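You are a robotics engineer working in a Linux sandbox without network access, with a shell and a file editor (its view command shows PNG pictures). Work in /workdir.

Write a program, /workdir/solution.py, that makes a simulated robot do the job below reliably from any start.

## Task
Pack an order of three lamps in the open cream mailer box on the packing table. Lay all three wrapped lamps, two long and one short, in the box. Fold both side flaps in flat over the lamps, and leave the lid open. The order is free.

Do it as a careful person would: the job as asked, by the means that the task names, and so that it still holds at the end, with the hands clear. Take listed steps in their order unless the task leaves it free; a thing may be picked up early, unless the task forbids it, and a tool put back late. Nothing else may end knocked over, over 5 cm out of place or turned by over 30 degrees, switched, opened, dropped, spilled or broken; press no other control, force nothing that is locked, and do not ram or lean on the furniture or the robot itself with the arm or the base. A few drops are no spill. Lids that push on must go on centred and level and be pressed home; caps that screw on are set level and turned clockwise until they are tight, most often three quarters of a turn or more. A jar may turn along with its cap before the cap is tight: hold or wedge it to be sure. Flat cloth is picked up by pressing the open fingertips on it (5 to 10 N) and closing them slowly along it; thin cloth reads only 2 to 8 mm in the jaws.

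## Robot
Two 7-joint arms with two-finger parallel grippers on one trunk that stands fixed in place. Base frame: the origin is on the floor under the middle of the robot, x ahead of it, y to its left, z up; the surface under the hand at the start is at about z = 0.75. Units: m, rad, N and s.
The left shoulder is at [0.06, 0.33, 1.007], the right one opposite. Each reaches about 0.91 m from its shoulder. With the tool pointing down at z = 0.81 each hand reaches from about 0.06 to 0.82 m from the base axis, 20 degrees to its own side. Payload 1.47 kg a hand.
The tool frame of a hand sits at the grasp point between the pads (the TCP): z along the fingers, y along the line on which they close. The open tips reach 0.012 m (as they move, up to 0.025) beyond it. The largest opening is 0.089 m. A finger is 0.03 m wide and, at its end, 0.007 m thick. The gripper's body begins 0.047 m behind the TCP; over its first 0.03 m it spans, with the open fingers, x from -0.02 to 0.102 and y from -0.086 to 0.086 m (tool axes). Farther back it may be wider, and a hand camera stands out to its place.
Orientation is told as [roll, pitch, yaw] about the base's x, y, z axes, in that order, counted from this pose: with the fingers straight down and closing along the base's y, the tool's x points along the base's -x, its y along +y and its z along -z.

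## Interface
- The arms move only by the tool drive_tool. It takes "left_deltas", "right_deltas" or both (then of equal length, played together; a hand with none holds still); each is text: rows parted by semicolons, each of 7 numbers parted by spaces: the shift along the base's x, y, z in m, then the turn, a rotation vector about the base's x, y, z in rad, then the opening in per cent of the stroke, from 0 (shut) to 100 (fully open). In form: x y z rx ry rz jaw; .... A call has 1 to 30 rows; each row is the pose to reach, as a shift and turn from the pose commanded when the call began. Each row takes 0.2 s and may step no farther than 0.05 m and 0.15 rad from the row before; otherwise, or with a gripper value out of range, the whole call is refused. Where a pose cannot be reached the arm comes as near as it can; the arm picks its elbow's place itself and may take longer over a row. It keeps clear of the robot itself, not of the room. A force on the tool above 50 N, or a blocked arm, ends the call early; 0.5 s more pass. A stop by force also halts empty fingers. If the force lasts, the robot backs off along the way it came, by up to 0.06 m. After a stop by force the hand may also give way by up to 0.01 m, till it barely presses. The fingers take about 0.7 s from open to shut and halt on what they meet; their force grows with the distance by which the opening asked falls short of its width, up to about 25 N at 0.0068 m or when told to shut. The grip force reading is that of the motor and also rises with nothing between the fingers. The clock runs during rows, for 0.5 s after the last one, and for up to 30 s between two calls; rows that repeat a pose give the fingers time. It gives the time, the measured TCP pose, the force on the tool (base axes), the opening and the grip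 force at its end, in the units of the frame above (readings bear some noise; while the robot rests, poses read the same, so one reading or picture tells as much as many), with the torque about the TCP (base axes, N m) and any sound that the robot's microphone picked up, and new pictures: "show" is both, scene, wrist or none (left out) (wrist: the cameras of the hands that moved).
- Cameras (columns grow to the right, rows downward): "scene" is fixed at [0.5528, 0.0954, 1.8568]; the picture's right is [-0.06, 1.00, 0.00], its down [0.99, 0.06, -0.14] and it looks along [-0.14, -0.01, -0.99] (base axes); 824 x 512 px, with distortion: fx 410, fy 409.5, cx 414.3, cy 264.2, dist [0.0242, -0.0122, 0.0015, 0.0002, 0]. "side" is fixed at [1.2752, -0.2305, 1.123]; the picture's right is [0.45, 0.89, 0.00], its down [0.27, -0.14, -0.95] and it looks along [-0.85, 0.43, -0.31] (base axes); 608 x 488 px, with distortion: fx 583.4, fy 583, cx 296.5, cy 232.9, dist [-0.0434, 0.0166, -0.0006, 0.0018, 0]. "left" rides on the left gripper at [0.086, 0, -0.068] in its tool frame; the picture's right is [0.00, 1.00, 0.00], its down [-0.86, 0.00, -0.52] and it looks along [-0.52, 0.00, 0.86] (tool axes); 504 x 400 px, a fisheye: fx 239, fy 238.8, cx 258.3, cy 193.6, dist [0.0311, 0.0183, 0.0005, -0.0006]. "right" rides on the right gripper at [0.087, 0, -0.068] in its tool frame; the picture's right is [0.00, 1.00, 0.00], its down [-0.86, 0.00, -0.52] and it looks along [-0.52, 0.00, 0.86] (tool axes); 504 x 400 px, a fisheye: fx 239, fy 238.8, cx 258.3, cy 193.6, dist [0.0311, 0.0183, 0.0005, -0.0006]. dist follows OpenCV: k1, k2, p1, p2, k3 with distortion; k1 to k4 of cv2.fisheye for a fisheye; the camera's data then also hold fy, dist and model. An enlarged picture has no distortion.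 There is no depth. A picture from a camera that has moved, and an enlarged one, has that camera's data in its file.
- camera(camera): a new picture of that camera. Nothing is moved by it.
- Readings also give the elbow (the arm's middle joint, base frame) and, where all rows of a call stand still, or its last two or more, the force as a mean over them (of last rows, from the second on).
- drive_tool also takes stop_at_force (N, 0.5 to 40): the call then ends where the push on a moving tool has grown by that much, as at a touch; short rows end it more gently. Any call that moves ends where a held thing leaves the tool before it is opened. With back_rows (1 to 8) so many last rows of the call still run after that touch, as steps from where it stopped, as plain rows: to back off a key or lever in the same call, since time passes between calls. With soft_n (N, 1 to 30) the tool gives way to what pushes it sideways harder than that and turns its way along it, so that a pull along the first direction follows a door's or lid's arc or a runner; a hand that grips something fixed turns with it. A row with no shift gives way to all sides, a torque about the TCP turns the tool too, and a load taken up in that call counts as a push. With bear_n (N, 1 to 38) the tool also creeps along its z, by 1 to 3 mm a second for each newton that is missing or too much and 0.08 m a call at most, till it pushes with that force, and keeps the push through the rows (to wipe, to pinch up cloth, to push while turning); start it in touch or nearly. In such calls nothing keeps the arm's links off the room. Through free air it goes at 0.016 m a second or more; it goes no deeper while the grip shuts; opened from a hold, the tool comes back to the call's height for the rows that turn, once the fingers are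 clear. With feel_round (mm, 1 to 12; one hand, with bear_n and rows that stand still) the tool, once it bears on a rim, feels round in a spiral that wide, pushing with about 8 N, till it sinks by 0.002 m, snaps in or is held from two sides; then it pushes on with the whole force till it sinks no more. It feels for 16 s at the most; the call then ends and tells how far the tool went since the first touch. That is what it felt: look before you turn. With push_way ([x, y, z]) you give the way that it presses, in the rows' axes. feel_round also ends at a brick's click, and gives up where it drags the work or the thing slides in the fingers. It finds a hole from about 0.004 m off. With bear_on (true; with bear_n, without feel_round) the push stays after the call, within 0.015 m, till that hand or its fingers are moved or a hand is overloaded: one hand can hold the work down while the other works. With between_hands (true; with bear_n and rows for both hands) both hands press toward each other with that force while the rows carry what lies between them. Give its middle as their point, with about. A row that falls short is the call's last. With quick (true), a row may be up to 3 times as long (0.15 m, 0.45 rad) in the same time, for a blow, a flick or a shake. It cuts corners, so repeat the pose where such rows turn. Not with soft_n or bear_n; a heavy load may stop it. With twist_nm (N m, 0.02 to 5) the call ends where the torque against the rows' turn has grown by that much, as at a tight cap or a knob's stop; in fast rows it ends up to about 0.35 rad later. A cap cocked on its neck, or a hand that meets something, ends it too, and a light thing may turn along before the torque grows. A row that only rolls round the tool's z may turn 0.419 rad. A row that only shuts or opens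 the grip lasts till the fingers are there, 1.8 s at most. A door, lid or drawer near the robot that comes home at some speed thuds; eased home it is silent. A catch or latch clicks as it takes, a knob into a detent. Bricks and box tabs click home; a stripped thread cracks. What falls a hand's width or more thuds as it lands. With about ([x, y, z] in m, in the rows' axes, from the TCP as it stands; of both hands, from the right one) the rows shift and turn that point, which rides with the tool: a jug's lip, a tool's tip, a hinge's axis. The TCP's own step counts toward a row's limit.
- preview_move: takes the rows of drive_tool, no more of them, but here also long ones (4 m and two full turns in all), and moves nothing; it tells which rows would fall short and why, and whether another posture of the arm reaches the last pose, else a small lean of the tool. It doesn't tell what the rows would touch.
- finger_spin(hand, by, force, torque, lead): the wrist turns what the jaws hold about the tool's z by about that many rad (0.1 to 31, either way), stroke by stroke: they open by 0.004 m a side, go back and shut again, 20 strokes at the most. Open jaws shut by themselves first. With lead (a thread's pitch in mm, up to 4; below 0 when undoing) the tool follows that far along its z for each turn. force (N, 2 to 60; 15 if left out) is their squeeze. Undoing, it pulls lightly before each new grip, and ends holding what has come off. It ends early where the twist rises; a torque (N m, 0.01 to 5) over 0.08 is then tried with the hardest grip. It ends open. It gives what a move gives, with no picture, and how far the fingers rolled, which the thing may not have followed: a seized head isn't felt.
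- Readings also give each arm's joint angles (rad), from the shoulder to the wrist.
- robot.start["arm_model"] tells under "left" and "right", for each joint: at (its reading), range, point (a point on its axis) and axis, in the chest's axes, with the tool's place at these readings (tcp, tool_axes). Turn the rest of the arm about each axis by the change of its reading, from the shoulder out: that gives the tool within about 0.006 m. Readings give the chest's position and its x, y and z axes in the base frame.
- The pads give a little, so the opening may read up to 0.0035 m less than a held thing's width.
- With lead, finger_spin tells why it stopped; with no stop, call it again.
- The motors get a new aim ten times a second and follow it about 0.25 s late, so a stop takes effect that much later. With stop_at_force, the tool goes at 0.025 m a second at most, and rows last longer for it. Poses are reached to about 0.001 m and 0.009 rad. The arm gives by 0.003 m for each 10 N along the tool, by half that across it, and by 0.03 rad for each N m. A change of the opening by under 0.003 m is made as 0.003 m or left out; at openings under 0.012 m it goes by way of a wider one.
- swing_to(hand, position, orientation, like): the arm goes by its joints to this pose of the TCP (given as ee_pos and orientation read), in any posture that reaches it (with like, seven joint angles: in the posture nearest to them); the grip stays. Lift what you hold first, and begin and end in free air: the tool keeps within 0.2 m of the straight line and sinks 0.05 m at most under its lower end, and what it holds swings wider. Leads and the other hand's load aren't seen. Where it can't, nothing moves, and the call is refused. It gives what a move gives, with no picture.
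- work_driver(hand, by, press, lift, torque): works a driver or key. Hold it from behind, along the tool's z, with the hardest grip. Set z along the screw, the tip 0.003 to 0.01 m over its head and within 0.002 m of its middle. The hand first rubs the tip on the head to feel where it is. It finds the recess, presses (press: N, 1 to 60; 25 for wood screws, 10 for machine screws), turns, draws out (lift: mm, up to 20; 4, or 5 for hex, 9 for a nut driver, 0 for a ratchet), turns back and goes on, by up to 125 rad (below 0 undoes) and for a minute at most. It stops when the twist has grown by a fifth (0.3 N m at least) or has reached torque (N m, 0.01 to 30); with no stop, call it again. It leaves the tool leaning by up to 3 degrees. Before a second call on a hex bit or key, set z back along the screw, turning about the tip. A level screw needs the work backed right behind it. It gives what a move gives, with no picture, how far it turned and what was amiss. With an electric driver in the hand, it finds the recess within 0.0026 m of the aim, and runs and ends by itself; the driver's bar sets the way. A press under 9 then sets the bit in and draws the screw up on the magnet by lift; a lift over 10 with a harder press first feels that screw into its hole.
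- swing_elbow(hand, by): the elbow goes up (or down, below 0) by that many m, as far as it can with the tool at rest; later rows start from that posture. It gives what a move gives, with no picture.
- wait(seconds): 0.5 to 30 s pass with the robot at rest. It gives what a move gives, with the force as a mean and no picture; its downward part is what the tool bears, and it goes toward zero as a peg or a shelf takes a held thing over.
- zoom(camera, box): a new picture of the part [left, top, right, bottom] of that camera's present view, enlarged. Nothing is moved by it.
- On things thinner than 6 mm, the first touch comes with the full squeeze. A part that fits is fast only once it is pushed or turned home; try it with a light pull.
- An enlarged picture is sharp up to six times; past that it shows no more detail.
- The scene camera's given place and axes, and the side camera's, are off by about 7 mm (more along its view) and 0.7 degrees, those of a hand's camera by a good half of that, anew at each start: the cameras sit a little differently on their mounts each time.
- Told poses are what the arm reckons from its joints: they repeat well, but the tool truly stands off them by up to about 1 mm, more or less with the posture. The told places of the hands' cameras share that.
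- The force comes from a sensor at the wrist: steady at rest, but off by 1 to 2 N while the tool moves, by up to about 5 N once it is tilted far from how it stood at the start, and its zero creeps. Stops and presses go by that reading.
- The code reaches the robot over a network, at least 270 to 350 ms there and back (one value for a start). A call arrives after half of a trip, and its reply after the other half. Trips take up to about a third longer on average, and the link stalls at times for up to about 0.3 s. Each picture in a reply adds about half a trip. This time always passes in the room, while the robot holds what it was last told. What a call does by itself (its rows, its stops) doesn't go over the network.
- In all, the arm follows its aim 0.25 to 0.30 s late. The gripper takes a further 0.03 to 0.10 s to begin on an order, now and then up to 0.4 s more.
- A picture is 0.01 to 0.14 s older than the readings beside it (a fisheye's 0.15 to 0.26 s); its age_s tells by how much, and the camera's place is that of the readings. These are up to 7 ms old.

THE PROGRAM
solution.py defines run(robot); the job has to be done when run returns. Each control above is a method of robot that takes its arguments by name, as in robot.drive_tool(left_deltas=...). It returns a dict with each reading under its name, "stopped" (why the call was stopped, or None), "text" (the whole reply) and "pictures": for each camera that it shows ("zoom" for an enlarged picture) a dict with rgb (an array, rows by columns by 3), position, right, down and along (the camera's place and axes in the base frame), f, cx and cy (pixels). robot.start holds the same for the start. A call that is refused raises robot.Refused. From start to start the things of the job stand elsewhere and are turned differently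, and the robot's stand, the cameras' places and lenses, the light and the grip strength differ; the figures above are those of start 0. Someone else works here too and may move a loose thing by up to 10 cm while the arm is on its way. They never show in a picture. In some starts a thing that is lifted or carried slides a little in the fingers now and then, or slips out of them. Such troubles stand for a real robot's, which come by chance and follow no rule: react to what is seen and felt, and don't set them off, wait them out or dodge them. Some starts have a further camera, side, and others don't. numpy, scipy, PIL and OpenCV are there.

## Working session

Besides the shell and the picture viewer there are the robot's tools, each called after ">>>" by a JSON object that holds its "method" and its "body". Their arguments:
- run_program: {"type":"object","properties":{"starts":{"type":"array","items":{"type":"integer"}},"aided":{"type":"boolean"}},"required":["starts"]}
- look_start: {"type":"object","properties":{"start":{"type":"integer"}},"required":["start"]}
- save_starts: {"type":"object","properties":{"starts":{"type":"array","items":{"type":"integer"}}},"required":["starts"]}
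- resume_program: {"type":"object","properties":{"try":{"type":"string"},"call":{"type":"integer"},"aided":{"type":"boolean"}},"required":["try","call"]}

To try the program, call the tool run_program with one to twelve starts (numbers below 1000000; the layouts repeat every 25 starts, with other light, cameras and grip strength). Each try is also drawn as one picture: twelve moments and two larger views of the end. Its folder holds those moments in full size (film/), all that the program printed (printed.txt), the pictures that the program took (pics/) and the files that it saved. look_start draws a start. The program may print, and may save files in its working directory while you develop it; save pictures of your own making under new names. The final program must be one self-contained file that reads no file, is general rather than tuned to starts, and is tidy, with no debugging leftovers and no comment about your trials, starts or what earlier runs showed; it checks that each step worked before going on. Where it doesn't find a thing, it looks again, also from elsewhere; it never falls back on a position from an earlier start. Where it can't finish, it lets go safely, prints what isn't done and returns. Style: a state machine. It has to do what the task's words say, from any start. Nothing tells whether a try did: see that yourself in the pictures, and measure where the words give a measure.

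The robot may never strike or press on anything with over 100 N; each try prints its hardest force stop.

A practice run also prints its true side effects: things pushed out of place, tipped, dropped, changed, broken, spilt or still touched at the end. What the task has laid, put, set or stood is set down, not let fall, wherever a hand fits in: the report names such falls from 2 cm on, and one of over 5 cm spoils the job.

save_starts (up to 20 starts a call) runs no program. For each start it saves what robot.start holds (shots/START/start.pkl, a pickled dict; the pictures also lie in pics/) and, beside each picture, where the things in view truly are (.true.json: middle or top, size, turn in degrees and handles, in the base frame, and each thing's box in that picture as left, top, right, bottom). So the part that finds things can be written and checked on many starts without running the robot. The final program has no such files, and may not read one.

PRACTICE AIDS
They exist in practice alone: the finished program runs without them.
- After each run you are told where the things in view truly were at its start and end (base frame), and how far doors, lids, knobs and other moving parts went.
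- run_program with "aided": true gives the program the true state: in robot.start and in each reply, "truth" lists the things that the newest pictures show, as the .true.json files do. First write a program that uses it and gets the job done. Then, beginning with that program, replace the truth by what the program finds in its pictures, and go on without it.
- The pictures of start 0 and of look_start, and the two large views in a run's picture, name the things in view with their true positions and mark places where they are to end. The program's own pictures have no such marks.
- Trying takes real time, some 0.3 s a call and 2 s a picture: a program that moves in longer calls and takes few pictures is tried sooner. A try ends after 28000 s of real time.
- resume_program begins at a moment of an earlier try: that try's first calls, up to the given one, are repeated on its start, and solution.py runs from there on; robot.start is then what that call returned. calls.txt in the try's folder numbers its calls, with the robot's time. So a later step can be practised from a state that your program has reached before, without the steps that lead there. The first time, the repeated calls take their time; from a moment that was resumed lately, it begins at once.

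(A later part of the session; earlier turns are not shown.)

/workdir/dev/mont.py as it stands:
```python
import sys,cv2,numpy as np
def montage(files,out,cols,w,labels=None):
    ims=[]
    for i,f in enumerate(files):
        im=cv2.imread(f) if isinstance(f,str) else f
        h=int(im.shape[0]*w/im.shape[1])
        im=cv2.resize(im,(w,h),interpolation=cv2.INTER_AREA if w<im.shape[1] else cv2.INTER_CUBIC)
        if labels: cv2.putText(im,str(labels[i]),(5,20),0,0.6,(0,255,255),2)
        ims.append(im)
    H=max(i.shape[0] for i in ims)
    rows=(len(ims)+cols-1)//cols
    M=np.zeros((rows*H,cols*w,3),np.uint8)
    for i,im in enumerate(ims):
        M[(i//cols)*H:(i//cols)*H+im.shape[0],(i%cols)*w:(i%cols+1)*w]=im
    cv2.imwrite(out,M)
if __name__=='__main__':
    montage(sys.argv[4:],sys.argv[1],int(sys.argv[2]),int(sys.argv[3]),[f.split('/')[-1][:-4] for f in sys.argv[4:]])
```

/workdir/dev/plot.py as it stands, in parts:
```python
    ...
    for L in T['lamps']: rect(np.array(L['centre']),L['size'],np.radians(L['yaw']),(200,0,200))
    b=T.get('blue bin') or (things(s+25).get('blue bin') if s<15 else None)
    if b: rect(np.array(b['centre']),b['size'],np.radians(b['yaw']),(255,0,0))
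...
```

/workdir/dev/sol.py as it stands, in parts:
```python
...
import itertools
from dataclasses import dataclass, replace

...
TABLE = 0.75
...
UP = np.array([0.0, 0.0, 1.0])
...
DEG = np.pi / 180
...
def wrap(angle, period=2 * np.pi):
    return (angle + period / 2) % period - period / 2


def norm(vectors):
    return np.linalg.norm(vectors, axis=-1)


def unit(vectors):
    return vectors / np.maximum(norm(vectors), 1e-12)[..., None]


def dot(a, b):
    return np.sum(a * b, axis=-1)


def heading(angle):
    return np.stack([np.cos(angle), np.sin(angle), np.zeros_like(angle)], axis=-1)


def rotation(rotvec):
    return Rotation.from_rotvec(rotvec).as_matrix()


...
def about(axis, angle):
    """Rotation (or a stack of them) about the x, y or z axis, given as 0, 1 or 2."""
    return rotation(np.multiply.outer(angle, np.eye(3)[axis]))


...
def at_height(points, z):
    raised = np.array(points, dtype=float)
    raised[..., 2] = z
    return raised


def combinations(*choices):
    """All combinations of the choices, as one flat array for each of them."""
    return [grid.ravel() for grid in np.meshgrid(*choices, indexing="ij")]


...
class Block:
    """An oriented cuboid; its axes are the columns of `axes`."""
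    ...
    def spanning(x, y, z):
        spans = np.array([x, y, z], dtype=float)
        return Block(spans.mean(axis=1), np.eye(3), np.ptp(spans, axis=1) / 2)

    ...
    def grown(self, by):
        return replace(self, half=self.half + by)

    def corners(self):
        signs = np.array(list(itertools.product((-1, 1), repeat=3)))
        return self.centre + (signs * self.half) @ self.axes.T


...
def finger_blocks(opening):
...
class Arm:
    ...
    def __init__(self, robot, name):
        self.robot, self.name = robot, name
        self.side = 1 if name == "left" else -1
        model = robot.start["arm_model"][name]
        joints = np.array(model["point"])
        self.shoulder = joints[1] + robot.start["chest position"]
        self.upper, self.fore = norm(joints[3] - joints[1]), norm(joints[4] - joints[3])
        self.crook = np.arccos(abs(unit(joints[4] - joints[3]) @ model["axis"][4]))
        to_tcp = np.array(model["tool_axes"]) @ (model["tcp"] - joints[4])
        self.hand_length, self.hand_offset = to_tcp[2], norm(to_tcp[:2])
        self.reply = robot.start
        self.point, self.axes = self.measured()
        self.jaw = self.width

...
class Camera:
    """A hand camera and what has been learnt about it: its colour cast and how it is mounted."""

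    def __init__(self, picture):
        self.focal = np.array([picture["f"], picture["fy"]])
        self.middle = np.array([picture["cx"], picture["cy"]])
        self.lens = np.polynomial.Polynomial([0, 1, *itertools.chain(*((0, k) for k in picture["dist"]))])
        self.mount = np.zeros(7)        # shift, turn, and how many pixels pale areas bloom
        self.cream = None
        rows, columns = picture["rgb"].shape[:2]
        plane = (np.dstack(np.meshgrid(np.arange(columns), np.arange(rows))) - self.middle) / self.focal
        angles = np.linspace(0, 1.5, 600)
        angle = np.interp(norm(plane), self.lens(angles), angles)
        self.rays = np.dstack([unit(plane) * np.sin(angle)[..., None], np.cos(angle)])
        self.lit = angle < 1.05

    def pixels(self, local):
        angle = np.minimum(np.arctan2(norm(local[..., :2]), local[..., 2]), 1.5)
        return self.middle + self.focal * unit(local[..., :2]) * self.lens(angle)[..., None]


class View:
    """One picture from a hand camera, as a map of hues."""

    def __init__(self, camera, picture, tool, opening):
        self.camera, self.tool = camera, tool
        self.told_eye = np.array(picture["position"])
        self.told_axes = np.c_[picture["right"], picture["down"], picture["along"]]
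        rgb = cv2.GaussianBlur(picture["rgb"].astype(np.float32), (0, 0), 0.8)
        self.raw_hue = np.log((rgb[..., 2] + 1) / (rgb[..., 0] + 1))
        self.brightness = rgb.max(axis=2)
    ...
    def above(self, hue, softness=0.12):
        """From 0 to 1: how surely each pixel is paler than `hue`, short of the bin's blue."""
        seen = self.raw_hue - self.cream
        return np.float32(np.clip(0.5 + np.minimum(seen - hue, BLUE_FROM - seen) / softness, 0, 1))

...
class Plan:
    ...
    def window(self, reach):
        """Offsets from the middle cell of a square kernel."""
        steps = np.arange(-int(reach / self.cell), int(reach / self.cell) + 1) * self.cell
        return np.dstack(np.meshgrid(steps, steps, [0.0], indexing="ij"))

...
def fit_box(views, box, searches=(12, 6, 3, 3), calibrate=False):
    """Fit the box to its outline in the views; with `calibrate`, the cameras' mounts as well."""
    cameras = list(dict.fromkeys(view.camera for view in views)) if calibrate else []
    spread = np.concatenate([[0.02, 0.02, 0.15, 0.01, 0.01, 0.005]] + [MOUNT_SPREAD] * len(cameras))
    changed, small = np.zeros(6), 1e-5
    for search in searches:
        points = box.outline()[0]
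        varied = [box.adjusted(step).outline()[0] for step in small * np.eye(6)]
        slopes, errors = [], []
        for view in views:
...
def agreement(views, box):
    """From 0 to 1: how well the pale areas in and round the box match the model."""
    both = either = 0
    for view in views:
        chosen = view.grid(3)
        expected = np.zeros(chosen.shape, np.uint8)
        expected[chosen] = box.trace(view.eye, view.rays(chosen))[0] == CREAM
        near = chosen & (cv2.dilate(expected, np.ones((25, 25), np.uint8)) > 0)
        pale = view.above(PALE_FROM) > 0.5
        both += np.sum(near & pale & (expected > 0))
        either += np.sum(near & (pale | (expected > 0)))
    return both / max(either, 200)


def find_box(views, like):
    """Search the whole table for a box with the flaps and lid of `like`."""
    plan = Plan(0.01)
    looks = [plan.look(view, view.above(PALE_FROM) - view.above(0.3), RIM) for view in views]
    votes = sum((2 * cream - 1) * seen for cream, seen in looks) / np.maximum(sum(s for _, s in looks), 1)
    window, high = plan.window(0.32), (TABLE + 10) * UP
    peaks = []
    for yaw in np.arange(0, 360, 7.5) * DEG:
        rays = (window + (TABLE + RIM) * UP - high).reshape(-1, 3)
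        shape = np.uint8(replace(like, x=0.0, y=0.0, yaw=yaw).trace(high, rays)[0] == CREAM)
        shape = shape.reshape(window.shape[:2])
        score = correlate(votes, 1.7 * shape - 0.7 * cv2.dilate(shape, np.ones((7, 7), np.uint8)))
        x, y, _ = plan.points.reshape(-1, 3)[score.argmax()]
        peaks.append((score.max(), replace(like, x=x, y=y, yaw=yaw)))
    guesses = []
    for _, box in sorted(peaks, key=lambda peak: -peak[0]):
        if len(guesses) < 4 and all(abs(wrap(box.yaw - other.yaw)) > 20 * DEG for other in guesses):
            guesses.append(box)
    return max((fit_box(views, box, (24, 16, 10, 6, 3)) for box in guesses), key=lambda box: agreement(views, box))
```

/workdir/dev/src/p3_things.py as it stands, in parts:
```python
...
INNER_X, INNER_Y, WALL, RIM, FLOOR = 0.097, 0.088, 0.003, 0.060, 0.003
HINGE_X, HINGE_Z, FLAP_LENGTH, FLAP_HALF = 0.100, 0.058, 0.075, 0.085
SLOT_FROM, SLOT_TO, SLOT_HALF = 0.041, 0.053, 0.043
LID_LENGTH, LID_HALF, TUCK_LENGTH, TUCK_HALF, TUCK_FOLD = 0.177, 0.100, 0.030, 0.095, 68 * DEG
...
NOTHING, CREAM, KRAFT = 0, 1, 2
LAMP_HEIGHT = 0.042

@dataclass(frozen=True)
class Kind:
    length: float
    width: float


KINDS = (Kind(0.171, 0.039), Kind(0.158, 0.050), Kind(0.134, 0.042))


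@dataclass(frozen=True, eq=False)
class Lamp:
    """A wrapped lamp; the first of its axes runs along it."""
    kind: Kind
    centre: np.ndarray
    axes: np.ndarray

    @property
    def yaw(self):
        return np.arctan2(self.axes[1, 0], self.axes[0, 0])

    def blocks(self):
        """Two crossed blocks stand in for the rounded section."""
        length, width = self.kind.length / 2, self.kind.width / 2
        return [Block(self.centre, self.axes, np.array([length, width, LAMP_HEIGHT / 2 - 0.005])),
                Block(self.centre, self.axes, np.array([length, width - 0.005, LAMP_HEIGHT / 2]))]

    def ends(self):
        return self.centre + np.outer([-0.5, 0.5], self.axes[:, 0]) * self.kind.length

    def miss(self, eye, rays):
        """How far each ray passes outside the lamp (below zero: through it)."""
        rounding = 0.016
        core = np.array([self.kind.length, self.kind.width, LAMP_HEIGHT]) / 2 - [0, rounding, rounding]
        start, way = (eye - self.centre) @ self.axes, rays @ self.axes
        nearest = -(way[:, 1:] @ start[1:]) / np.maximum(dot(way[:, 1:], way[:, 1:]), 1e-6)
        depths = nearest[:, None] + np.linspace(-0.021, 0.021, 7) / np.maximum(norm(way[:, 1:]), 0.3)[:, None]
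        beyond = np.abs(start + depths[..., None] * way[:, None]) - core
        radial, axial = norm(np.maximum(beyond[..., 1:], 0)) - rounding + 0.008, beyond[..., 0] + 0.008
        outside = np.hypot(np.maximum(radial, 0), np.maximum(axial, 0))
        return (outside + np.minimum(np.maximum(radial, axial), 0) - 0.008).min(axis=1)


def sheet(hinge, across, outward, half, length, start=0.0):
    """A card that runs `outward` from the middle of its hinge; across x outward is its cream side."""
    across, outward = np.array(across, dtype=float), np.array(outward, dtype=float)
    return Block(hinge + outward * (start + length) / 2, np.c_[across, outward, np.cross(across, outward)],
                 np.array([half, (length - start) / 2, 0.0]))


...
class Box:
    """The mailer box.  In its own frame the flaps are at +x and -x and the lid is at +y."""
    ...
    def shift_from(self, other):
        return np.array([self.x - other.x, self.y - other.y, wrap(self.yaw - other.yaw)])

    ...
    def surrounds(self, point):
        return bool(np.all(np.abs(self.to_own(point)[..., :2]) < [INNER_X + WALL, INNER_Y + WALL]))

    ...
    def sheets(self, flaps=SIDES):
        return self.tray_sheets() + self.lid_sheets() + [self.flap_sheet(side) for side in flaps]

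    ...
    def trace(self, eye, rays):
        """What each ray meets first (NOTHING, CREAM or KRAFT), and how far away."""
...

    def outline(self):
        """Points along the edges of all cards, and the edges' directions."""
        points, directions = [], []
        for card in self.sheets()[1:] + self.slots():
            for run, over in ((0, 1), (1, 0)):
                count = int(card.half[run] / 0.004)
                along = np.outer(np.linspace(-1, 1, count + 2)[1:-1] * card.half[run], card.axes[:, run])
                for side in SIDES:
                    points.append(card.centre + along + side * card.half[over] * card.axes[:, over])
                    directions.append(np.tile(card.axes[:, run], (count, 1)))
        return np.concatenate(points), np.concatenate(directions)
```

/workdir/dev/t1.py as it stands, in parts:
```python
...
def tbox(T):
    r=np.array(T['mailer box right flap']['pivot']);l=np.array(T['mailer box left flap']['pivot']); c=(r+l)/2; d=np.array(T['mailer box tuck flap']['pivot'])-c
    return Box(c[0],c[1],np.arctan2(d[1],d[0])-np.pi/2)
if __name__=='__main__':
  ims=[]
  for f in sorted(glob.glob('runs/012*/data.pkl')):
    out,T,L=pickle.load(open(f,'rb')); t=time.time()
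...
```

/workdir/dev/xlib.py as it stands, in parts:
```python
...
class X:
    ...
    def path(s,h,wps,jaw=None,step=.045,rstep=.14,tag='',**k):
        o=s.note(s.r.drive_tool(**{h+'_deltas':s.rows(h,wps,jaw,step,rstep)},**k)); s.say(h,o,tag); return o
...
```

View /workdir/dev/m.png

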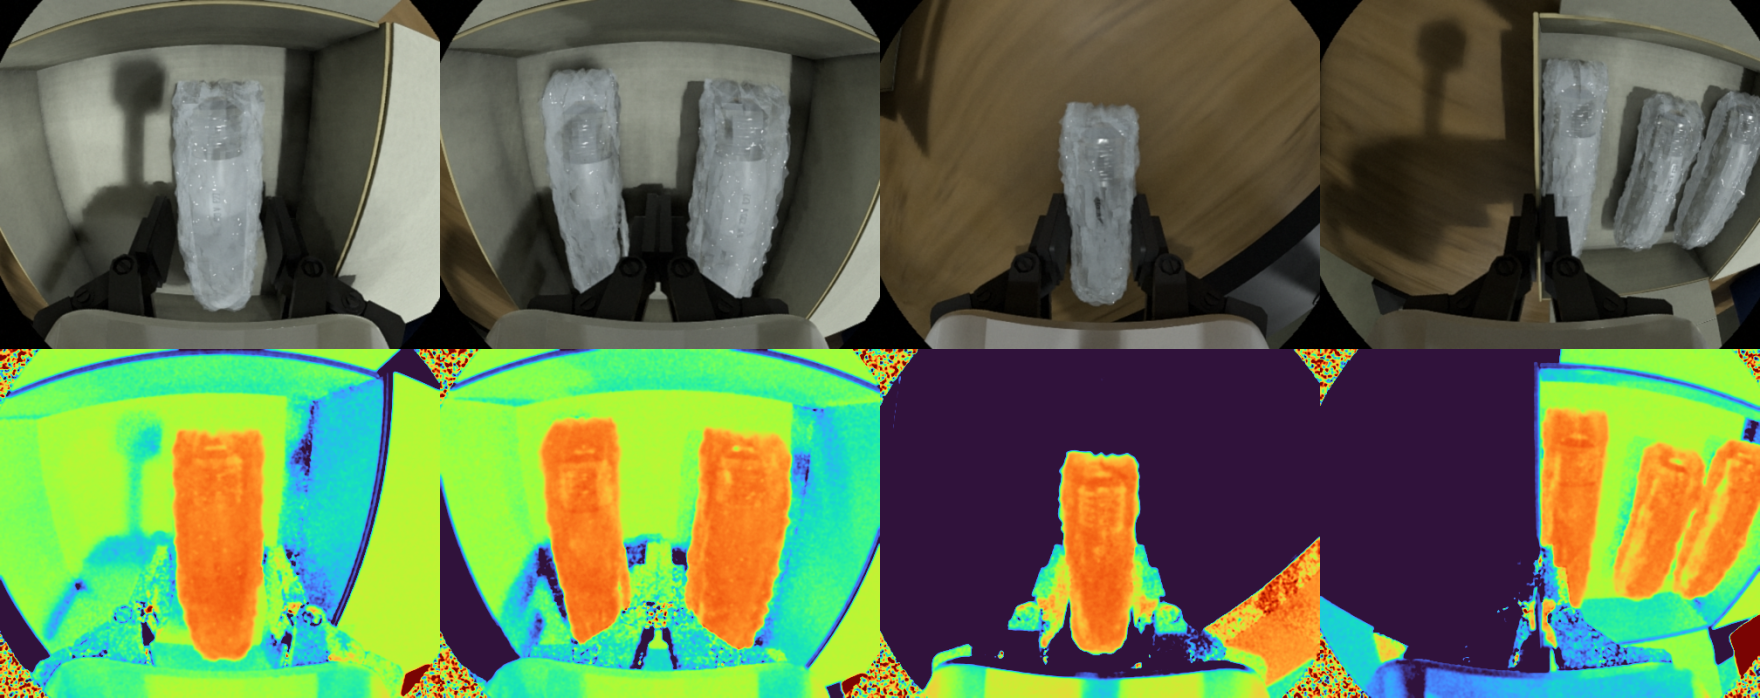

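```bash
cd /workdir; python - <<'E'
import re
p='dev/src/p3_things.py'; s=open(p).read()
a=s.index('@dataclass(frozen=True)\nclass Kind'); b=s.index('def sheet(')
s=s[:a]+'''@dataclass(frozen=True)
class Kind:
    name: str
    length: float
    width: float


KINDS = (Kind("thick long lamp", 0.158, 0.050), Kind("thin long lamp", 0.171, 0.039),
         Kind("short lamp", 0.134, 0.042))


@dataclass(frozen=True, eq=False)
class Lamp:
    """A wrapped lamp; the first of its axes runs along it."""
    kind: Kind
    centre: np.ndarray
    axes: np.ndarray

    @property
    def yaw(self):
        return np.arctan2(self.axes[1, 0], self.axes[0, 0])

    @property
    def half(self):
        return np.array([self.kind.length, self.kind.width, LAMP_HEIGHT]) / 2

    def placed(self, origin, axes):
        return Lamp(self.kind, origin + axes @ self.centre, axes @ self.axes)

    def seen_from(self, origin, axes):
        return self.placed(-origin @ axes, axes.T)

    def adjusted(self, by):
        """The lamp shifted along and turned about its own axes."""
        return Lamp(self.kind, self.centre + self.axes @ by[:3], self.axes @ rotation(by[3:]))

    def blocks(self):
        """Two crossed blocks stand in for the rounded section."""
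        return [Block(self.centre, self.axes, self.half - cut) for cut in ([0, 0, 0.007], [0, 0.007, 0])]

    def spine(self, count=2, share=1.0):
        """Points along the axis, from end to end."""
        return self.centre + np.outer(np.linspace(-share, share, count) * self.half[0], self.axes[:, 0])

    def silhouette(self, eye):
        """Points round the lamp's outline as seen from `eye`, and the outward directions there."""
        circle = heading(np.arange(20) * 18 * DEG)[:, [2, 0, 1]]
        section = np.sign(circle) * np.abs(circle) ** 0.8 * self.half * 0.96
        skin = np.concatenate([section * size + [side * (self.half[0] - back), 0, 0]
                               for side in SIDES for back, size in ((0.001, 0.8), (0.007, 1.0))])
        skin = self.centre + skin @ self.axes.T
        ahead = unit(self.centre - eye)
        across = unit(np.cross(ahead, self.axes[:, 0]))
        flat = (skin - eye) @ np.c_[across, np.cross(ahead, across)] / ((skin - eye) @ ahead)[:, None]
        order = cv2.convexHull(np.float32(flat), returnPoints=False).ravel()
        loop = skin[[*order, order[0]]]
        run = np.r_[0, np.cumsum(norm(np.diff(loop, axis=0)))]
        points = np.transpose([np.interp(np.arange(0, run[-1], 0.005), run, column) for column in loop.T])
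        normals = unit(np.cross(np.roll(points, 1, axis=0) - np.roll(points, -1, axis=0), points - eye))
        return points, normals * np.sign(dot(normals, points - self.centre))[:, None]


'''+s[b:]
s=s.replace("0.100, 0.058, 0.075, 0.085","0.100, 0.058, 0.075, 0.084").replace("0.041, 0.053, 0.043","0.042, 0.054, 0.043")
s=s.replace('''    def outline(self):
        """Points along the edges''','''    def hides(self, eye, points):
        sight = np.reshape(points - eye, (-1, 3))
        return (self.trace(eye, unit(sight))[1] < norm(sight) - 0.006).reshape(points.shape[:-1])

    def outline(self):
        """Points along the edges''')
open(p,'w').write(s)
E
cat > dev/src/p4_vision.py <<'E'
# --------------------------------------------------------------------------- seeing

# Hues are log(blue / red), counted from that of the box's cream inside.
WOOD_HUE, PALE_FROM, LAMP_FROM, LAMP_HUE, BLUE_FROM = -0.48, -0.19, 0.055, 0.12, 0.45
MOUNT_SPREAD = np.array([0.004] * 3 + [0.007] * 3 + [0.7])
# How freely a fit may shift a lamp along, and turn it about, its own axes.
LYING = np.array([0.02, 0.02, 1e-5, 1e-5, 1e-5, 0.2])
ANYHOW = np.array([0.02, 0.02, 0.02, 1e-5, 0.2, 0.2])
IN_JAWS = np.array([0.02, 0.001, 0.003, 1e-5, 0.1, 0.02])
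BIN_HEIGHT, CLUTTER_HEIGHT = 0.135, 0.05


class Camera:
    """A hand camera and what has been learnt about it: its colour cast and how it is mounted."""

    def __init__(self, picture):
        self.focal = np.array([picture["f"], picture["fy"]])
        self.middle = np.array([picture["cx"], picture["cy"]])
        self.lens = np.polynomial.Polynomial([0, 1, *itertools.chain(*((0, k) for k in picture["dist"]))])
        self.mount = np.zeros(7)        # shift, turn, and how many pixels pale areas bloom
        self.cream = None
        rows, columns = picture["rgb"].shape[:2]
        plane = (np.dstack(np.meshgrid(np.arange(columns), np.arange(rows))) - self.middle) / self.focal
        angles = np.linspace(0, 1.5, 600)
        angle = np.interp(norm(plane), self.lens(angles), angles)
        self.rays = np.dstack([unit(plane) * np.sin(angle)[..., None], np.cos(angle)])
        self.lit = angle < 1.05

    def pixels(self, local):
        angle = np.minimum(np.arctan2(norm(local[..., :2]), local[..., 2]), 1.5)
        return self.middle + self.focal * unit(local[..., :2]) * self.lens(angle)[..., None]


def square(size):
    return np.ones((size, size), np.uint8)


class View:
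    """One picture from a hand camera, as a map of hues."""

    def __init__(self, camera, picture, tool, opening):
        self.camera = camera
        self.told_eye = np.array(picture["position"])
        self.told_axes = np.c_[picture["right"], picture["down"], picture["along"]]
        rgb = cv2.GaussianBlur(picture["rgb"].astype(np.float32), (0, 0), 0.9)
        self.raw_hue = np.log((rgb[..., 2] + 1) / (rgb[..., 0] + 1))
        self.clear = np.float32(camera.lit)
        doubt = 0.002 if camera.mount.any() else 0.007
        palm = [Block.spanning((-0.023, 0.023), (y, y + 0.0265), (-0.12, -0.047))
                for y in np.arange(-2, 2) * 0.0265]
        for block in finger_blocks(opening) + palm:
            self.cover(block.grown(doubt).placed(*tool).corners())
        if camera.cream is None:
            camera.cream = np.median(self.raw_hue[self.clear > 0]) - WOOD_HUE

    @property
    def eye(self):
        return self.told_eye + self.told_axes @ self.camera.mount[:3]

    @property
    def axes(self):
        return self.told_axes @ rotation(self.camera.mount[3:6])

    @property
    def hue(self):
        return np.float32(self.raw_hue - self.camera.cream)

    @property
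    def pale(self):
        """From 0 to 1: how surely each pixel is cream or wrap, and neither wood, kraft nor blue."""
        return np.clip(0.5 + np.minimum(self.hue - PALE_FROM, BLUE_FROM - self.hue) / 0.3, 0, 1)

    @cached_property
    def wrapped(self):
        """From 0 to 1: how surely each pixel is wrap.  Edges lie halfway to the background's hue."""
        hue = self.hue
        core = cv2.morphologyEx(np.uint8((hue > LAMP_FROM) & (hue < 0.3)), cv2.MORPH_OPEN, square(3))
        background = np.minimum(cv2.erode(hue, square(7)), 0)
        share = np.clip((hue - background) / (LAMP_HUE - background), 0, 1)
        return np.float32(share * cv2.dilate(core, square(7)) * (hue < BLUE_FROM))

    def project(self, points):
        return self.camera.pixels((points - self.eye) @ self.axes)

    def cover(self, points):
        """Leave out the part of the picture that a thing spanning these points hides."""
        cv2.fillConvexPoly(self.clear, cv2.convexHull(np.int32(self.project(points).round())), 0)

    def sample(self, image, points):
        """The image at a two-dimensional array of points, and which of them are in clear view."""
        pixels = np.float32(self.project(points))
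        if not pixels.size:
            return np.zeros(points.shape[:2]), np.zeros(points.shape[:2], bool)
        return (cv2.remap(np.float32(image), pixels, None, cv2.INTER_LINEAR),
                cv2.remap(self.clear, pixels, None, cv2.INTER_LINEAR) > 0.99)

    def edges(self, image, points, strides, count):
        """Where the image falls through 0.5 within `count` strides of each point (NaN: nowhere)."""
        steps = np.arange(-count - 2, count + 3)
        level, clear = self.sample(image, points[:, None] + steps[:, None] * strides[:, None])
        inner, outer = level[:, 1:-2], level[:, 2:-1]
        falls = ((level[:, :-3] > 0.5) & (inner > 0.5) & (outer <= 0.5) & (level[:, 3:] <= 0.5)
                 & clear[:, :-3] & clear[:, 3:])
        places = np.where(falls, steps[1:-2] + (inner - 0.5) / np.maximum(inner - outer, 1e-6), np.inf)
        nearest = places[np.arange(len(points)), np.abs(places).argmin(axis=1)]
        return np.where(np.isfinite(nearest), nearest, np.nan)

    def expect(self, box):
        """For every third pixel: whether the box's cream should show there."""
        rays = self.camera.rays[::3, ::3]
        return box.trace(self.eye, rays.reshape(-1, 3) @ self.axes.T)[0].reshape(rays.shape[:2]) == CREAM


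class Chart:
    """A grid over the table, on which views are laid together as seen from above."""

    def __init__(self, cell):
        self.cell = cell
        x, y = np.meshgrid(np.arange(0.08, 1.22, cell), np.arange(-0.68, 0.72, cell), indexing="ij")
        self.points = np.dstack([x, y, np.full_like(x, TABLE)])

    def window(self, reach):
        """Offsets from the middle cell of a square kernel."""
        steps = np.arange(-int(reach / self.cell), int(reach / self.cell) + 1) * self.cell
        return np.dstack(np.meshgrid(steps, steps, [0.0], indexing="ij"))

    def vote(self, views, test, height, box=None):
        """From -1 to 1: how the views that see each cell answer `test`; 0 where none sees it."""
        points, total, voters = self.points + height * UP, 0, 0
        for view in views:
            answer, seen = view.sample(test(view), points)
            if box:
                seen[seen] = ~box.hides(view.eye, points[seen])
            total, voters = total + (2 * answer - 1) * seen, voters + seen
        return total / np.maximum(voters, 1)

    def under(self, blocks, margin):
        covered = np.zeros(self.points.shape[:2], np.uint8)
        for block in blocks:
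            cells = (block.grown(margin).corners() - self.points[0, 0])[:, 1::-1] / self.cell
            cv2.fillConvexPoly(covered, cv2.convexHull(np.int32(cells.round())), 1)
        return covered > 0

    def blocks(self, mask, height):
        """A block of that height round each sizeable patch of the mask, the largest first."""
        count, labels, stats, _ = cv2.connectedComponentsWithStats(np.uint8(mask))
        found = []
        for label in sorted(range(1, count), key=lambda i: -stats[i, cv2.CC_STAT_AREA]):
            if stats[label, cv2.CC_STAT_AREA] * self.cell ** 2 > 0.003:
                middle, size, angle = cv2.minAreaRect(np.float32(self.points[labels == label][:, :2]))
                found.append(Block(np.array([*middle, TABLE + height / 2]), about(2, angle * DEG),
                                   np.array([*np.add(size, self.cell), height]) / 2))
        return found


def correlate(image, kernel):
    return cv2.filter2D(np.float32(image), -1, np.float32(kernel), borderType=cv2.BORDER_CONSTANT)


def robust_step(slopes, errors, outlier, so_far, spread):
    """One Gauss-Newton step that discounts large errors and keeps the total change within `spread`."""
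    slopes, errors = np.concatenate(slopes), np.concatenate(errors)
    slopes, errors = slopes[np.isfinite(errors)], errors[np.isfinite(errors)]
    step = np.zeros(len(spread))
    for _ in range(6):
        weights = 0.3 / (1 + ((errors - slopes @ step) / outlier) ** 2)
        step = np.linalg.solve(slopes.T @ (weights[:, None] * slopes) + np.diag(spread ** -2.0),
                               slopes.T @ (weights * errors) - so_far / spread ** 2)
    return step


def cream_outline(view, box):
    """Which points of the box's outline border its cream in this view, and a pixel's outward stride."""
    points, directions = box.outline()
    sight = points - view.eye
    pixel = unit(np.cross(directions, sight)) * norm(sight)[:, None] / view.camera.focal[0]
    cream = [box.trace(view.eye, sight + shift * pixel)[0] == CREAM for shift in (-3, -0.1, 0.1, 3)]
    index = np.flatnonzero((cream[0] == cream[1]) & (cream[1] != cream[2]) & (cream[2] == cream[3]))
    return index, np.where(cream[1], 1, -1)[index, None] * pixel[index]


def fit_box(views, box, searches=(12, 6, 3, 3), hinges=0.01, calibrate=False):
    """Fit the box to its outline in the views; with `calibrate`, the cameras' mounts as well."""
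    cameras = list(dict.fromkeys(view.camera for view in views)) if calibrate else []
    spread = np.concatenate([[0.02, 0.02, 0.15, hinges, hinges, hinges / 2]] + [MOUNT_SPREAD] * len(cameras))
    changed, small = np.zeros(6), 1e-5
    for search in searches:
        points = box.outline()[0]
        motions = np.array([box.adjusted(step).outline()[0] - points for step in small * np.eye(6)]) / small
        slopes, errors = [], []
        for view in views:
            index, strides = cream_outline(view, box)
            gauge = strides / dot(strides, strides)[:, None]
            mounting = np.c_[-gauge @ view.axes, np.cross(gauge, points[index] - view.eye) @ view.axes,
                             np.ones(len(index))]
            slopes.append(np.hstack([dot(motions[:, index], gauge).T,
                                     *(mounting * (camera is view.camera) for camera in cameras)]))
            errors.append(view.edges(view.pale, points[index], strides, search) - view.camera.mount[6])
        so_far = np.concatenate([changed] + [camera.mount for camera in cameras])
        step = robust_step(slopes, errors, 0.2 * search, so_far, spread)
        box, changed = box.adjusted(step[:6]), changed + step[:6]
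        for camera, change in zip(cameras, step[6:].reshape(-1, 7)):
            camera.mount = camera.mount + change
    return box


def box_match(views, box):
    """From 0 to 1: how well the pale areas in and round the box match the model."""
    both = either = 0
    for view in views:
        expected, pale = view.expect(box), view.pale[::3, ::3] > 0.5
        near = (view.clear[::3, ::3] > 0) & (cv2.dilate(np.uint8(expected), square(9)) > 0)
        both += np.sum(near & pale & expected)
        either += np.sum(near & (expected | (pale & (view.hue[::3, ::3] < LAMP_FROM))))
    return both / max(either, 200)


def find_box(views, like):
    """Search the whole table for a box with the flaps and lid of `like`."""
    chart = Chart(0.01)
    votes = chart.vote(views, lambda view: (view.hue > PALE_FROM) & (view.hue < 0.3), RIM)
    window, high = chart.window(0.32), (TABLE + 10) * UP
    rays = (window + (TABLE + RIM) * UP - high).reshape(-1, 3)
    peaks = []
    for yaw in np.arange(0, 360, 7.5) * DEG:
        shape = np.uint8(replace(like, x=0.0, y=0.0, yaw=yaw).trace(high, rays)[0] == CREAM)
        shape = shape.reshape(window.shape[:2])
        score = correlate(votes, 1.7 * shape - 0.7 * cv2.dilate(shape, square(7)))
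        x, y, _ = chart.points.reshape(-1, 3)[score.argmax()]
        peaks.append((score.max(), replace(like, x=x, y=y, yaw=yaw)))
    guesses = []
    for _, box in sorted(peaks, key=lambda peak: -peak[0]):
        if len(guesses) < 4 and all(abs(wrap(box.yaw - other.yaw)) > 20 * DEG for other in guesses):
            guesses.append(box)
    return max((fit_box(views, box, (24, 16, 10, 6, 3)) for box in guesses), key=partial(box_match, views))


def learn_cream(views, box):
    """Set each camera's hue scale by the box's inside."""
    for camera in {view.camera for view in views}:
        hues = np.concatenate([view.raw_hue[::3, ::3][view.expect(box) & (view.clear[::3, ::3] > 0)]
                               for view in views if view.camera is camera])
        if len(hues) > 300:
            camera.cream = np.percentile(hues, 60)


def lamp_edges(view, lamp, box, search):
    """The lamp's outline as far as it is in view: points, normals, and how far out its edge shows."""
    points, normals = lamp.silhouette(view.eye)
    beside = points + 0.003 * normals
    blue, seen = view.sample(view.hue > BLUE_FROM, beside[None])
    shown = seen[0] & (blue[0] < 0.1) & ~box.hides(view.eye, beside) & ~box.hides(view.eye, points)
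    points, normals = points[shown], normals[shown]
    return points, normals, 0.001 * view.edges(view.wrapped, points, 0.001 * normals, int(search / 0.001))


def fit_lamp(views, lamp, box, spread=LYING, searches=(0.024, 0.012, 0.006, 0.006)):
    changed, noise = np.zeros(6), 0.0015
    for search in searches:
        slopes, errors = [], []
        for view in views:
            points, normals, misses = lamp_edges(view, lamp, box, search)
            slopes.append(np.c_[normals @ lamp.axes, np.cross(points - lamp.centre, normals) @ lamp.axes] / noise)
            errors.append(misses / noise)
        step = robust_step(slopes, errors, 0.5 * search / noise, changed, spread)
        lamp, changed = lamp.adjusted(step), changed + step
    return lamp


def lamp_match(views, lamp, box):
    """From 0 to 1: how much of the lamp's outline shows where it should."""
    misses = np.concatenate([lamp_edges(view, lamp, box, 0.008)[2] for view in views])
    return np.nansum(np.exp(-(misses / 0.004) ** 2)) / max(len(misses), 40)


def lamp_gone(views, lamp, box):
    """Whether the views plainly show something else where the lamp should be."""
    points, answers = lamp.spine(15, 0.85), []
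    for view in views:
        wrapped, seen = view.sample(np.maximum(view.wrapped, view.hue > 0.3), points[None])
        answers.extend(wrapped[0][seen[0] & ~box.hides(view.eye, points)] > 0.5)
    return len(answers) >= 8 and np.mean(answers) < 0.7


def settle(views, lamp, box):
    """Fit a lamp freely; if it then lies about flat on the table or in the box, make that exact."""
    lamp = fit_lamp(views, fit_lamp(views, lamp, box, LYING, (0.03, 0.02)), box, ANYHOW, (0.016, 0.010, 0.006))
    resting = TABLE + LAMP_HEIGHT / 2 + FLOOR * box.surrounds(lamp.centre)
    if lamp.spine()[:, 2].max() < resting + 0.016:
        flat = Lamp(lamp.kind, at_height(lamp.centre, resting), about(2, lamp.yaw))
        return fit_lamp(views, flat, box, LYING, (0.010, 0.006))
    return lamp


def lamp_spots(views, box, chart, allowed, height):
    """The likeliest places and headings for lamps whose axes lie at that height."""
    votes = chart.vote(views, lambda view: view.wrapped, height, box)
    yaws, scores = np.arange(0, 180, 7.5) * DEG, []
    for yaw in yaws:
        along, across, _ = np.abs(chart.window(0.09) @ about(2, yaw)).transpose(2, 0, 1)
        body, flanks = (along < 0.07) & (across < 0.016), (along < 0.07) & (abs(across - 0.04) < 0.008)
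        scores.append(correlate(votes, body / body.sum()) - correlate(votes > 0, 0.5 * flanks / flanks.sum()))
    best, which = np.max(scores, axis=0) * allowed, np.argmax(scores, axis=0)
    spots = []
    while len(spots) < 5 and best.max() > 0.25:
        cell = np.unravel_index(best.argmax(), best.shape)
        spots.append((chart.points[cell] + height * UP, about(2, yaws[which[cell]])))
        best[chart.under([Block(*spots[-1], np.array([0.11, 0.028, 0.01]))], 0)] = 0
    return spots


def find_lamps(views, kinds, box, table, fixtures):
    """Search the table and the box for the lamps of these kinds; returns those that were found."""
    chart = Chart(0.005)
    allowed = chart.under([table], 0) & ~chart.under(fixtures, 0)
    options, found = {kind: [(0.0, None)] for kind in kinds}, []
    for height in (LAMP_HEIGHT / 2, 1.5 * LAMP_HEIGHT):
        if len(found) == len(kinds):
            break
        for spot, kind in itertools.product(lamp_spots(views, box, chart, allowed, height), kinds):
            lamp = settle(views, Lamp(kind, *spot), box)
            match = lamp_match(views, lamp, box)
            if match > (0.25 if box.surrounds(lamp.centre) else 0.45) and not lamp_gone(views, lamp, box):
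                options[kind].append((match, lamp))
        for choice in sorted(itertools.product(*options.values()), key=lambda c: -sum(match for match, _ in c)):
            found = [lamp for _, lamp in choice if lamp]
            if all(norm(a.spine(9, 0.7)[:, None] - b.spine(9, 0.7)).min() > 0.025
                   for a, b in itertools.combinations(found, 2)):
                break
    return {lamp.kind: lamp for lamp in found}


def find_table(views, box):
    chart = Chart(0.01)
    wood = chart.vote(views, lambda view: view.hue < PALE_FROM, 0.0, box) > 0.3
    wood = cv2.morphologyEx(np.uint8(wood | chart.under(box.sheets(), 0.02)), cv2.MORPH_OPEN, square(5))
    return chart.blocks(wood, 0.0)[0]


def find_bin(views):
    chart = Chart(0.005)
    blue = chart.vote(views, lambda view: view.hue > 0.2, BIN_HEIGHT - 0.005) > 0.6
    strong = chart.vote(views, lambda view: view.hue > BLUE_FROM + 0.2, BIN_HEIGHT - 0.005) > 0
    return chart.blocks(cv2.morphologyEx(np.uint8(blue & strong), cv2.MORPH_CLOSE, square(25)), BIN_HEIGHT)[:1]


def find_clutter(views, box, table, known):
    """Blocks round whatever else stands on the table."""
    chart = Chart(0.01)
    other = chart.vote(views, lambda view: view.hue > PALE_FROM, 0.01, box) > 0.9
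    other &= chart.under([replace(table, half=table.half - [0.06, 0.03, 0])], 0) & ~chart.under(known, 0.04)
    return chart.blocks(cv2.morphologyEx(np.uint8(other), cv2.MORPH_OPEN, square(5)), CLUTTER_HEIGHT)


E
sed -i 's/^from dataclasses import dataclass, replace/from dataclasses import dataclass, replace\nfrom enum import Enum, auto\nfrom functools import cached_property, partial/; /least_squares/d' dev/src/p1_base.py
cat > dev/t2.py <<'E'
import pickle,sys,time,glob
sys.path.insert(0,'dev')
from mont import *
from sol import *
from t1 import tbox
np.set_printoptions(precision=1,suppress=True,linewidth=150)
def tlamp(t):
    k=[k for k in KINDS if abs(k.length-max(t['size']))<.002][0]
    return Lamp(k,np.array(t['centre']),about(2,(t['yaw']+90)*DEG))
def lerr(l,t): return np.r_[(l.centre-t.centre)@t.axes*1000,wrap(l.yaw-t.yaw,np.pi)/DEG]
if __name__=='__main__':
  ims=[]
  for f in sorted(glob.glob('runs/012*/data.pkl')):
    out,T,L=pickle.load(open(f,'rb')); t=time.time()
    C={o[1]:Camera(o[4]) for o in out[:2]}
    V=[View(C[o[1]],o[4],o[2],o[3]) for o in out][2:]; tb=tbox(T)
    b=find_box(V[:2],Box(0,0,0)); print(f,b.shift_from(tb)*[1000,1000,57],round(box_match(V[:2],b),2),round(time.time()-t,1))
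    learn_cream(V,b)
    b=fit_box(V,b,(12,8,5,3,3),calibrate=True); print('   cal',b.shift_from(tb)*[1000,1000,57],np.array([*b.flaps,b.lid])/DEG,[round(float(box_match([v],b)),2) for v in V])
    t=time.time(); table=find_table(V,b); B=find_bin(V); F=find_lamps(V,KINDS,b,table,B); print('  t',round(time.time()-t,1))
    TL={tlamp(x).kind:tlamp(x) for x in L.values()}
    for k,l in F.items(): print('   ',k.name,lerr(l,TL[k]),'free',lerr(fit_lamp(V,l,b,ANYHOW),TL[k]),[round(float(lamp_match(V,settle(V,replace(l,kind=q),b),b)),2) for q in KINDS])
    cl=find_clutter(V,b,table,B+b.sheets()+[x for l in F.values() for x in l.blocks()])
    print('   bin',B[0].centre*1000,B[0].half*2000,T['blue bin']['centre'])
    ch=Chart(.0025); v=ch.vote(V,lambda v:v.wrapped,.021,b); w=ch.vote(V,lambda v:v.hue<PALE_FROM,0,b); im=np.uint8(np.dstack([v*127+127,v*127+127,np.maximum(v*127+127,w*60+60)])).copy()
    for blk,col in [(table,(0,255,255))]+[(x,(255,0,0)) for x in B]+[(x,(255,0,255)) for x in cl]+[(l.blocks()[0],(0,255,0)) for l in F.values()]:
        cv2.polylines(im,[cv2.convexHull(np.int32((blk.corners()-ch.points[0,0])[:,1::-1]/ch.cell))],True,col,1)
    ims.append(im)
  montage(ims,'dev/m.png',4,480)
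E
cat dev/src/p*.py > dev/sol.py; python dev/t2.py
```

```text
runs/012_start16/data.pkl [ 1.1 -2.2 -0.2] 0.95 0.7
   cal [ 0.2 -2.1 -0. ] [110.5 110.5 180.9] [0.96, 0.97, 0.97, 0.98, 0.97, 0.97]
  t 3.5
    thin long lamp [ 1.1  1.9 -0.   1.1] free [-0.8  0.9 -4.2 -0.2] [0.47, 0.74, 0.76]
    short lamp [ 2.8 -2.3  0.   1.4] free [ 3.5 -2.2 -1.8  0.9] [0.57, 0.65, 0.8]
   bin [ 701.9 -352.2  817.5] [212.6 399.5 135. ] [0.699, -0.382, 0.815]
runs/012_start4/data.pkl [-0.2  3.2  0.2] 0.95 0.7
   cal [-1.1  0.7  0.3] [110.5 110.5 181.2] [0.97, 0.98, 0.97, 0.98, 0.97, 0.98]
  t 2.0
    thick long lamp [ 0.8 -2.4 -0.  -0.1] free [ -2.4  -0.5 -10.8  -1.1] [0.74, 0.83, 0.94]
    thin long lamp [-2.6 -1.6 -0.   1.5] free [-2.1 -1.4 -1.9  1.5] [0.53, 0.7, 0.69]
    short lamp [-2.1 -1.7 -0.   0.3] free [-1.9  1.  -6.4  0.9] [0.51, 0.51, 0.75]
   bin [ 700.  -345.   817.5] [215. 405. 135.] [0.699, -0.382, 0.815]
runs/012_start5/data.pkl [-1.1  0.8  0.4] 0.95 0.7
   cal [ 0.3 -0.9  0. ] [110.7 110.5 181.4] [0.96, 0.97, 0.95, 0.96, 0.96, 0.96]
  t 2.3
    thick long lamp [ 0.1 -1.2 -0.   1.3] free [ -0.8  -0.3 -10.7  -0.5] [0.46, 0.27, 0.45]
    thin long lamp [ 1.1 -1.5 -0.   1.7] free [ 1.  -0.4 -3.1  1.5] [0.56, 0.65, 0.65]
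    short lamp [ 0.7 -0.8 -0.   0.5] free [ 1.2  0.9 -4.2  2.3] [0.61, 0.53, 0.72]
   bin [ 697.2 -330.7  817.5] [258.7 396.5 135. ] [0.699, -0.332, 0.815]
runs/012_start7/data.pkl [-1.3 -0.4 -0.3] 0.95 0.7
   cal [-1.4 -0.2  0. ] [110.3 110.5 181.3] [0.96, 0.98, 0.97, 0.97, 0.97, 0.97]
  t 2.2
    thick long lamp [ 2.8 -2.1 -0.   0.9] free [ 4.6 -1.6 -4.5  0.8] [0.62, 0.45, 0.44]
    thin long lamp [ 2.3  0.4 -0.   0.1] free [ 1.9 -0.4 -3.2  1.2] [0.56, 0.69, 0.72]
    short lamp [ 2.6 -2.  -0.   0.7] free [ 1.9 -0.2 -3.9 -0.3] [0.57, 0.53, 0.78]
   bin [ 697.7 -327.1  817.5] [257.9 397.  135. ] [0.699, -0.332, 0.815]
```

View /workdir/dev/m.png

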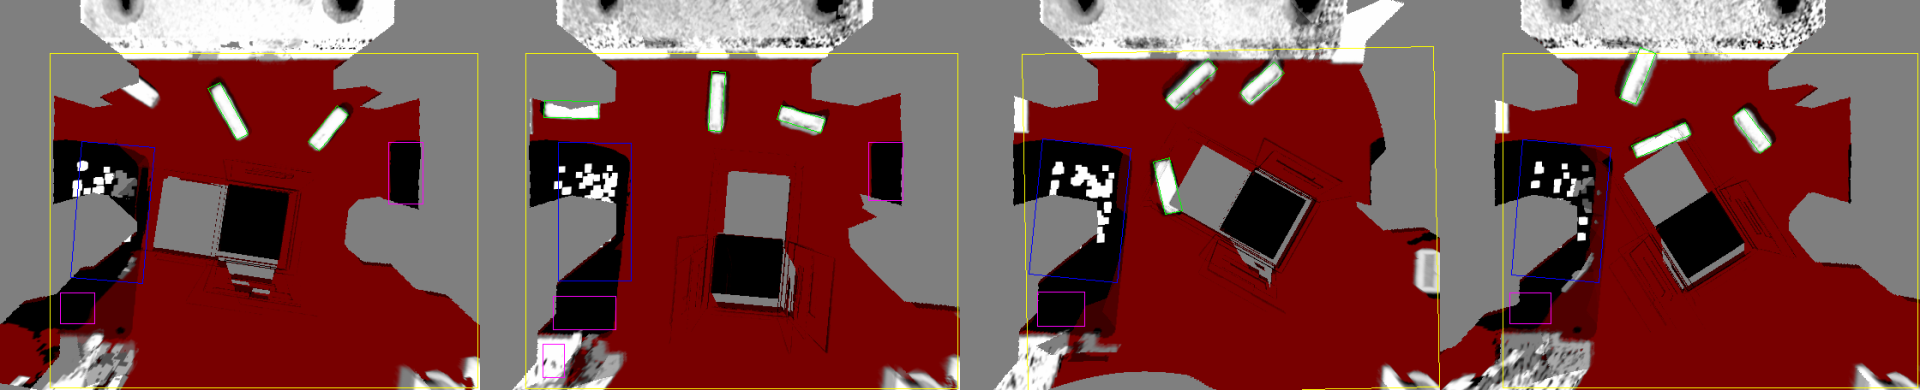

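```bash
cd /workdir; cat > dev/t3.py <<'E'
from t2 import *
ims={k:[] for k in KINDS}; st={k:[] for k in KINDS}
for f in sorted(glob.glob('runs/012*/data.pkl')):
    out,T,L=pickle.load(open(f,'rb'))
    C={o[1]:Camera(o[4]) for o in out[:2]}
    V=[View(C[o[1]],o[4],o[2],o[3]) for o in out]; b=tbox(T)
    learn_cream(V,b); b=fit_box(V,b,(12,8,5,3,3),calibrate=True)
    for x in L.values():
        t=tlamp(x); l=fit_lamp(V,t,b); print(t.kind.name[:5],lerr(l,t),end=' ')
        for v,o in zip(V,out):
            p,n,m=lamp_edges(v,l,b,.01)
            st[l.kind].append(np.c_[(p-l.centre)@l.axes,n@l.axes,m])
            if len(p)>55 and norm(v.eye-l.centre)<.48:
                u=v.project(l.centre); s=240/(.22/norm(v.eye-l.centre)*239); e=v.project(l.spine()); a=np.degrees(np.arctan2(*(e[1]-e[0])[::-1]))
                M=cv2.getRotationMatrix2D(tuple(u),a,s); M[:,2]+=np.array([120,60])-u
                im=cv2.warpAffine(o[4]['rgb'][...,::-1],M,(240,120),flags=cv2.INTER_CUBIC)
                for q in v.project(p)@M[:,:2].T+M[:,2]: cv2.circle(im,np.int32(q.round()),0,(0,0,255),-1)
                ims[l.kind].append(im)
    print()
for k in KINDS:
    S=np.concatenate(st[k]); S=S[np.isfinite(S[:,6])]; end=np.abs(S[:,3])>.7
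    print(k.name,'ends',np.mean(S[end,6])*1000,np.std(S[end,6])*1000)
    for lo,hi in((-1,-.6),(-.6,-.25),(-.25,.25),(.25,.6),(.6,1)):
        q=(np.abs(S[:,3])<.2)&(S[:,5]>lo)&(S[:,5]<hi); print('   nz',lo,q.sum(),round(np.mean(S[q,6])*1000,1),round(np.std(S[q,6])*1000,1))
montage([i for k in KINDS for i in (ims[k]*3)[:10]],'dev/m.png',5,300)
E
python dev/t3.py
```

```text
thin  [ 1.2  1.6 -0.   1. ] thick [-0.5 -1.4 -0.  -0.3] short [ 1.2 -3.  -0.   1.4] 
thin  [-2.1 -1.2 -0.   1.3] thick [-1.7 -0.6 -0.   0.3] short [-1.  -0.1 -0.   0.6] 
thin  [-0.5 -1.  -0.   1.7] thick [-2.3 -0.5 -0.   0.5] short [ 0.7  0.6 -0.   0.9] 
thin  [ 1.9 -0.2 -0.   0.4] thick [ 3.1 -1.9 -0.   0.7] short [ 1.7 -1.1 -0.   0.7] 
thick long lamp ends -2.3083664360321197 3.5321546231526946
   nz -1 34 3.8 1.4
   nz -0.6 140 3.0 2.0
   nz -0.25 293 0.3 2.1
   nz 0.25 120 -1.4 1.8
   nz 0.6 75 0.1 2.0
thin long lamp ends -2.643027403587309 2.97809659736803
   nz -1 71 2.8 3.9
   nz -0.6 385 1.0 3.3
   nz -0.25 347 0.7 1.8
   nz 0.25 444 -0.6 1.8
   nz 0.6 42 -0.3 1.0
short lamp ends -2.0263563218563263 2.758490909541589
   nz -1 85 2.6 1.3
   nz -0.6 239 2.1 1.7
   nz -0.25 357 1.0 1.3
   nz 0.25 179 0.1 1.4
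   nz 0.6 117 0.7 1.8
```

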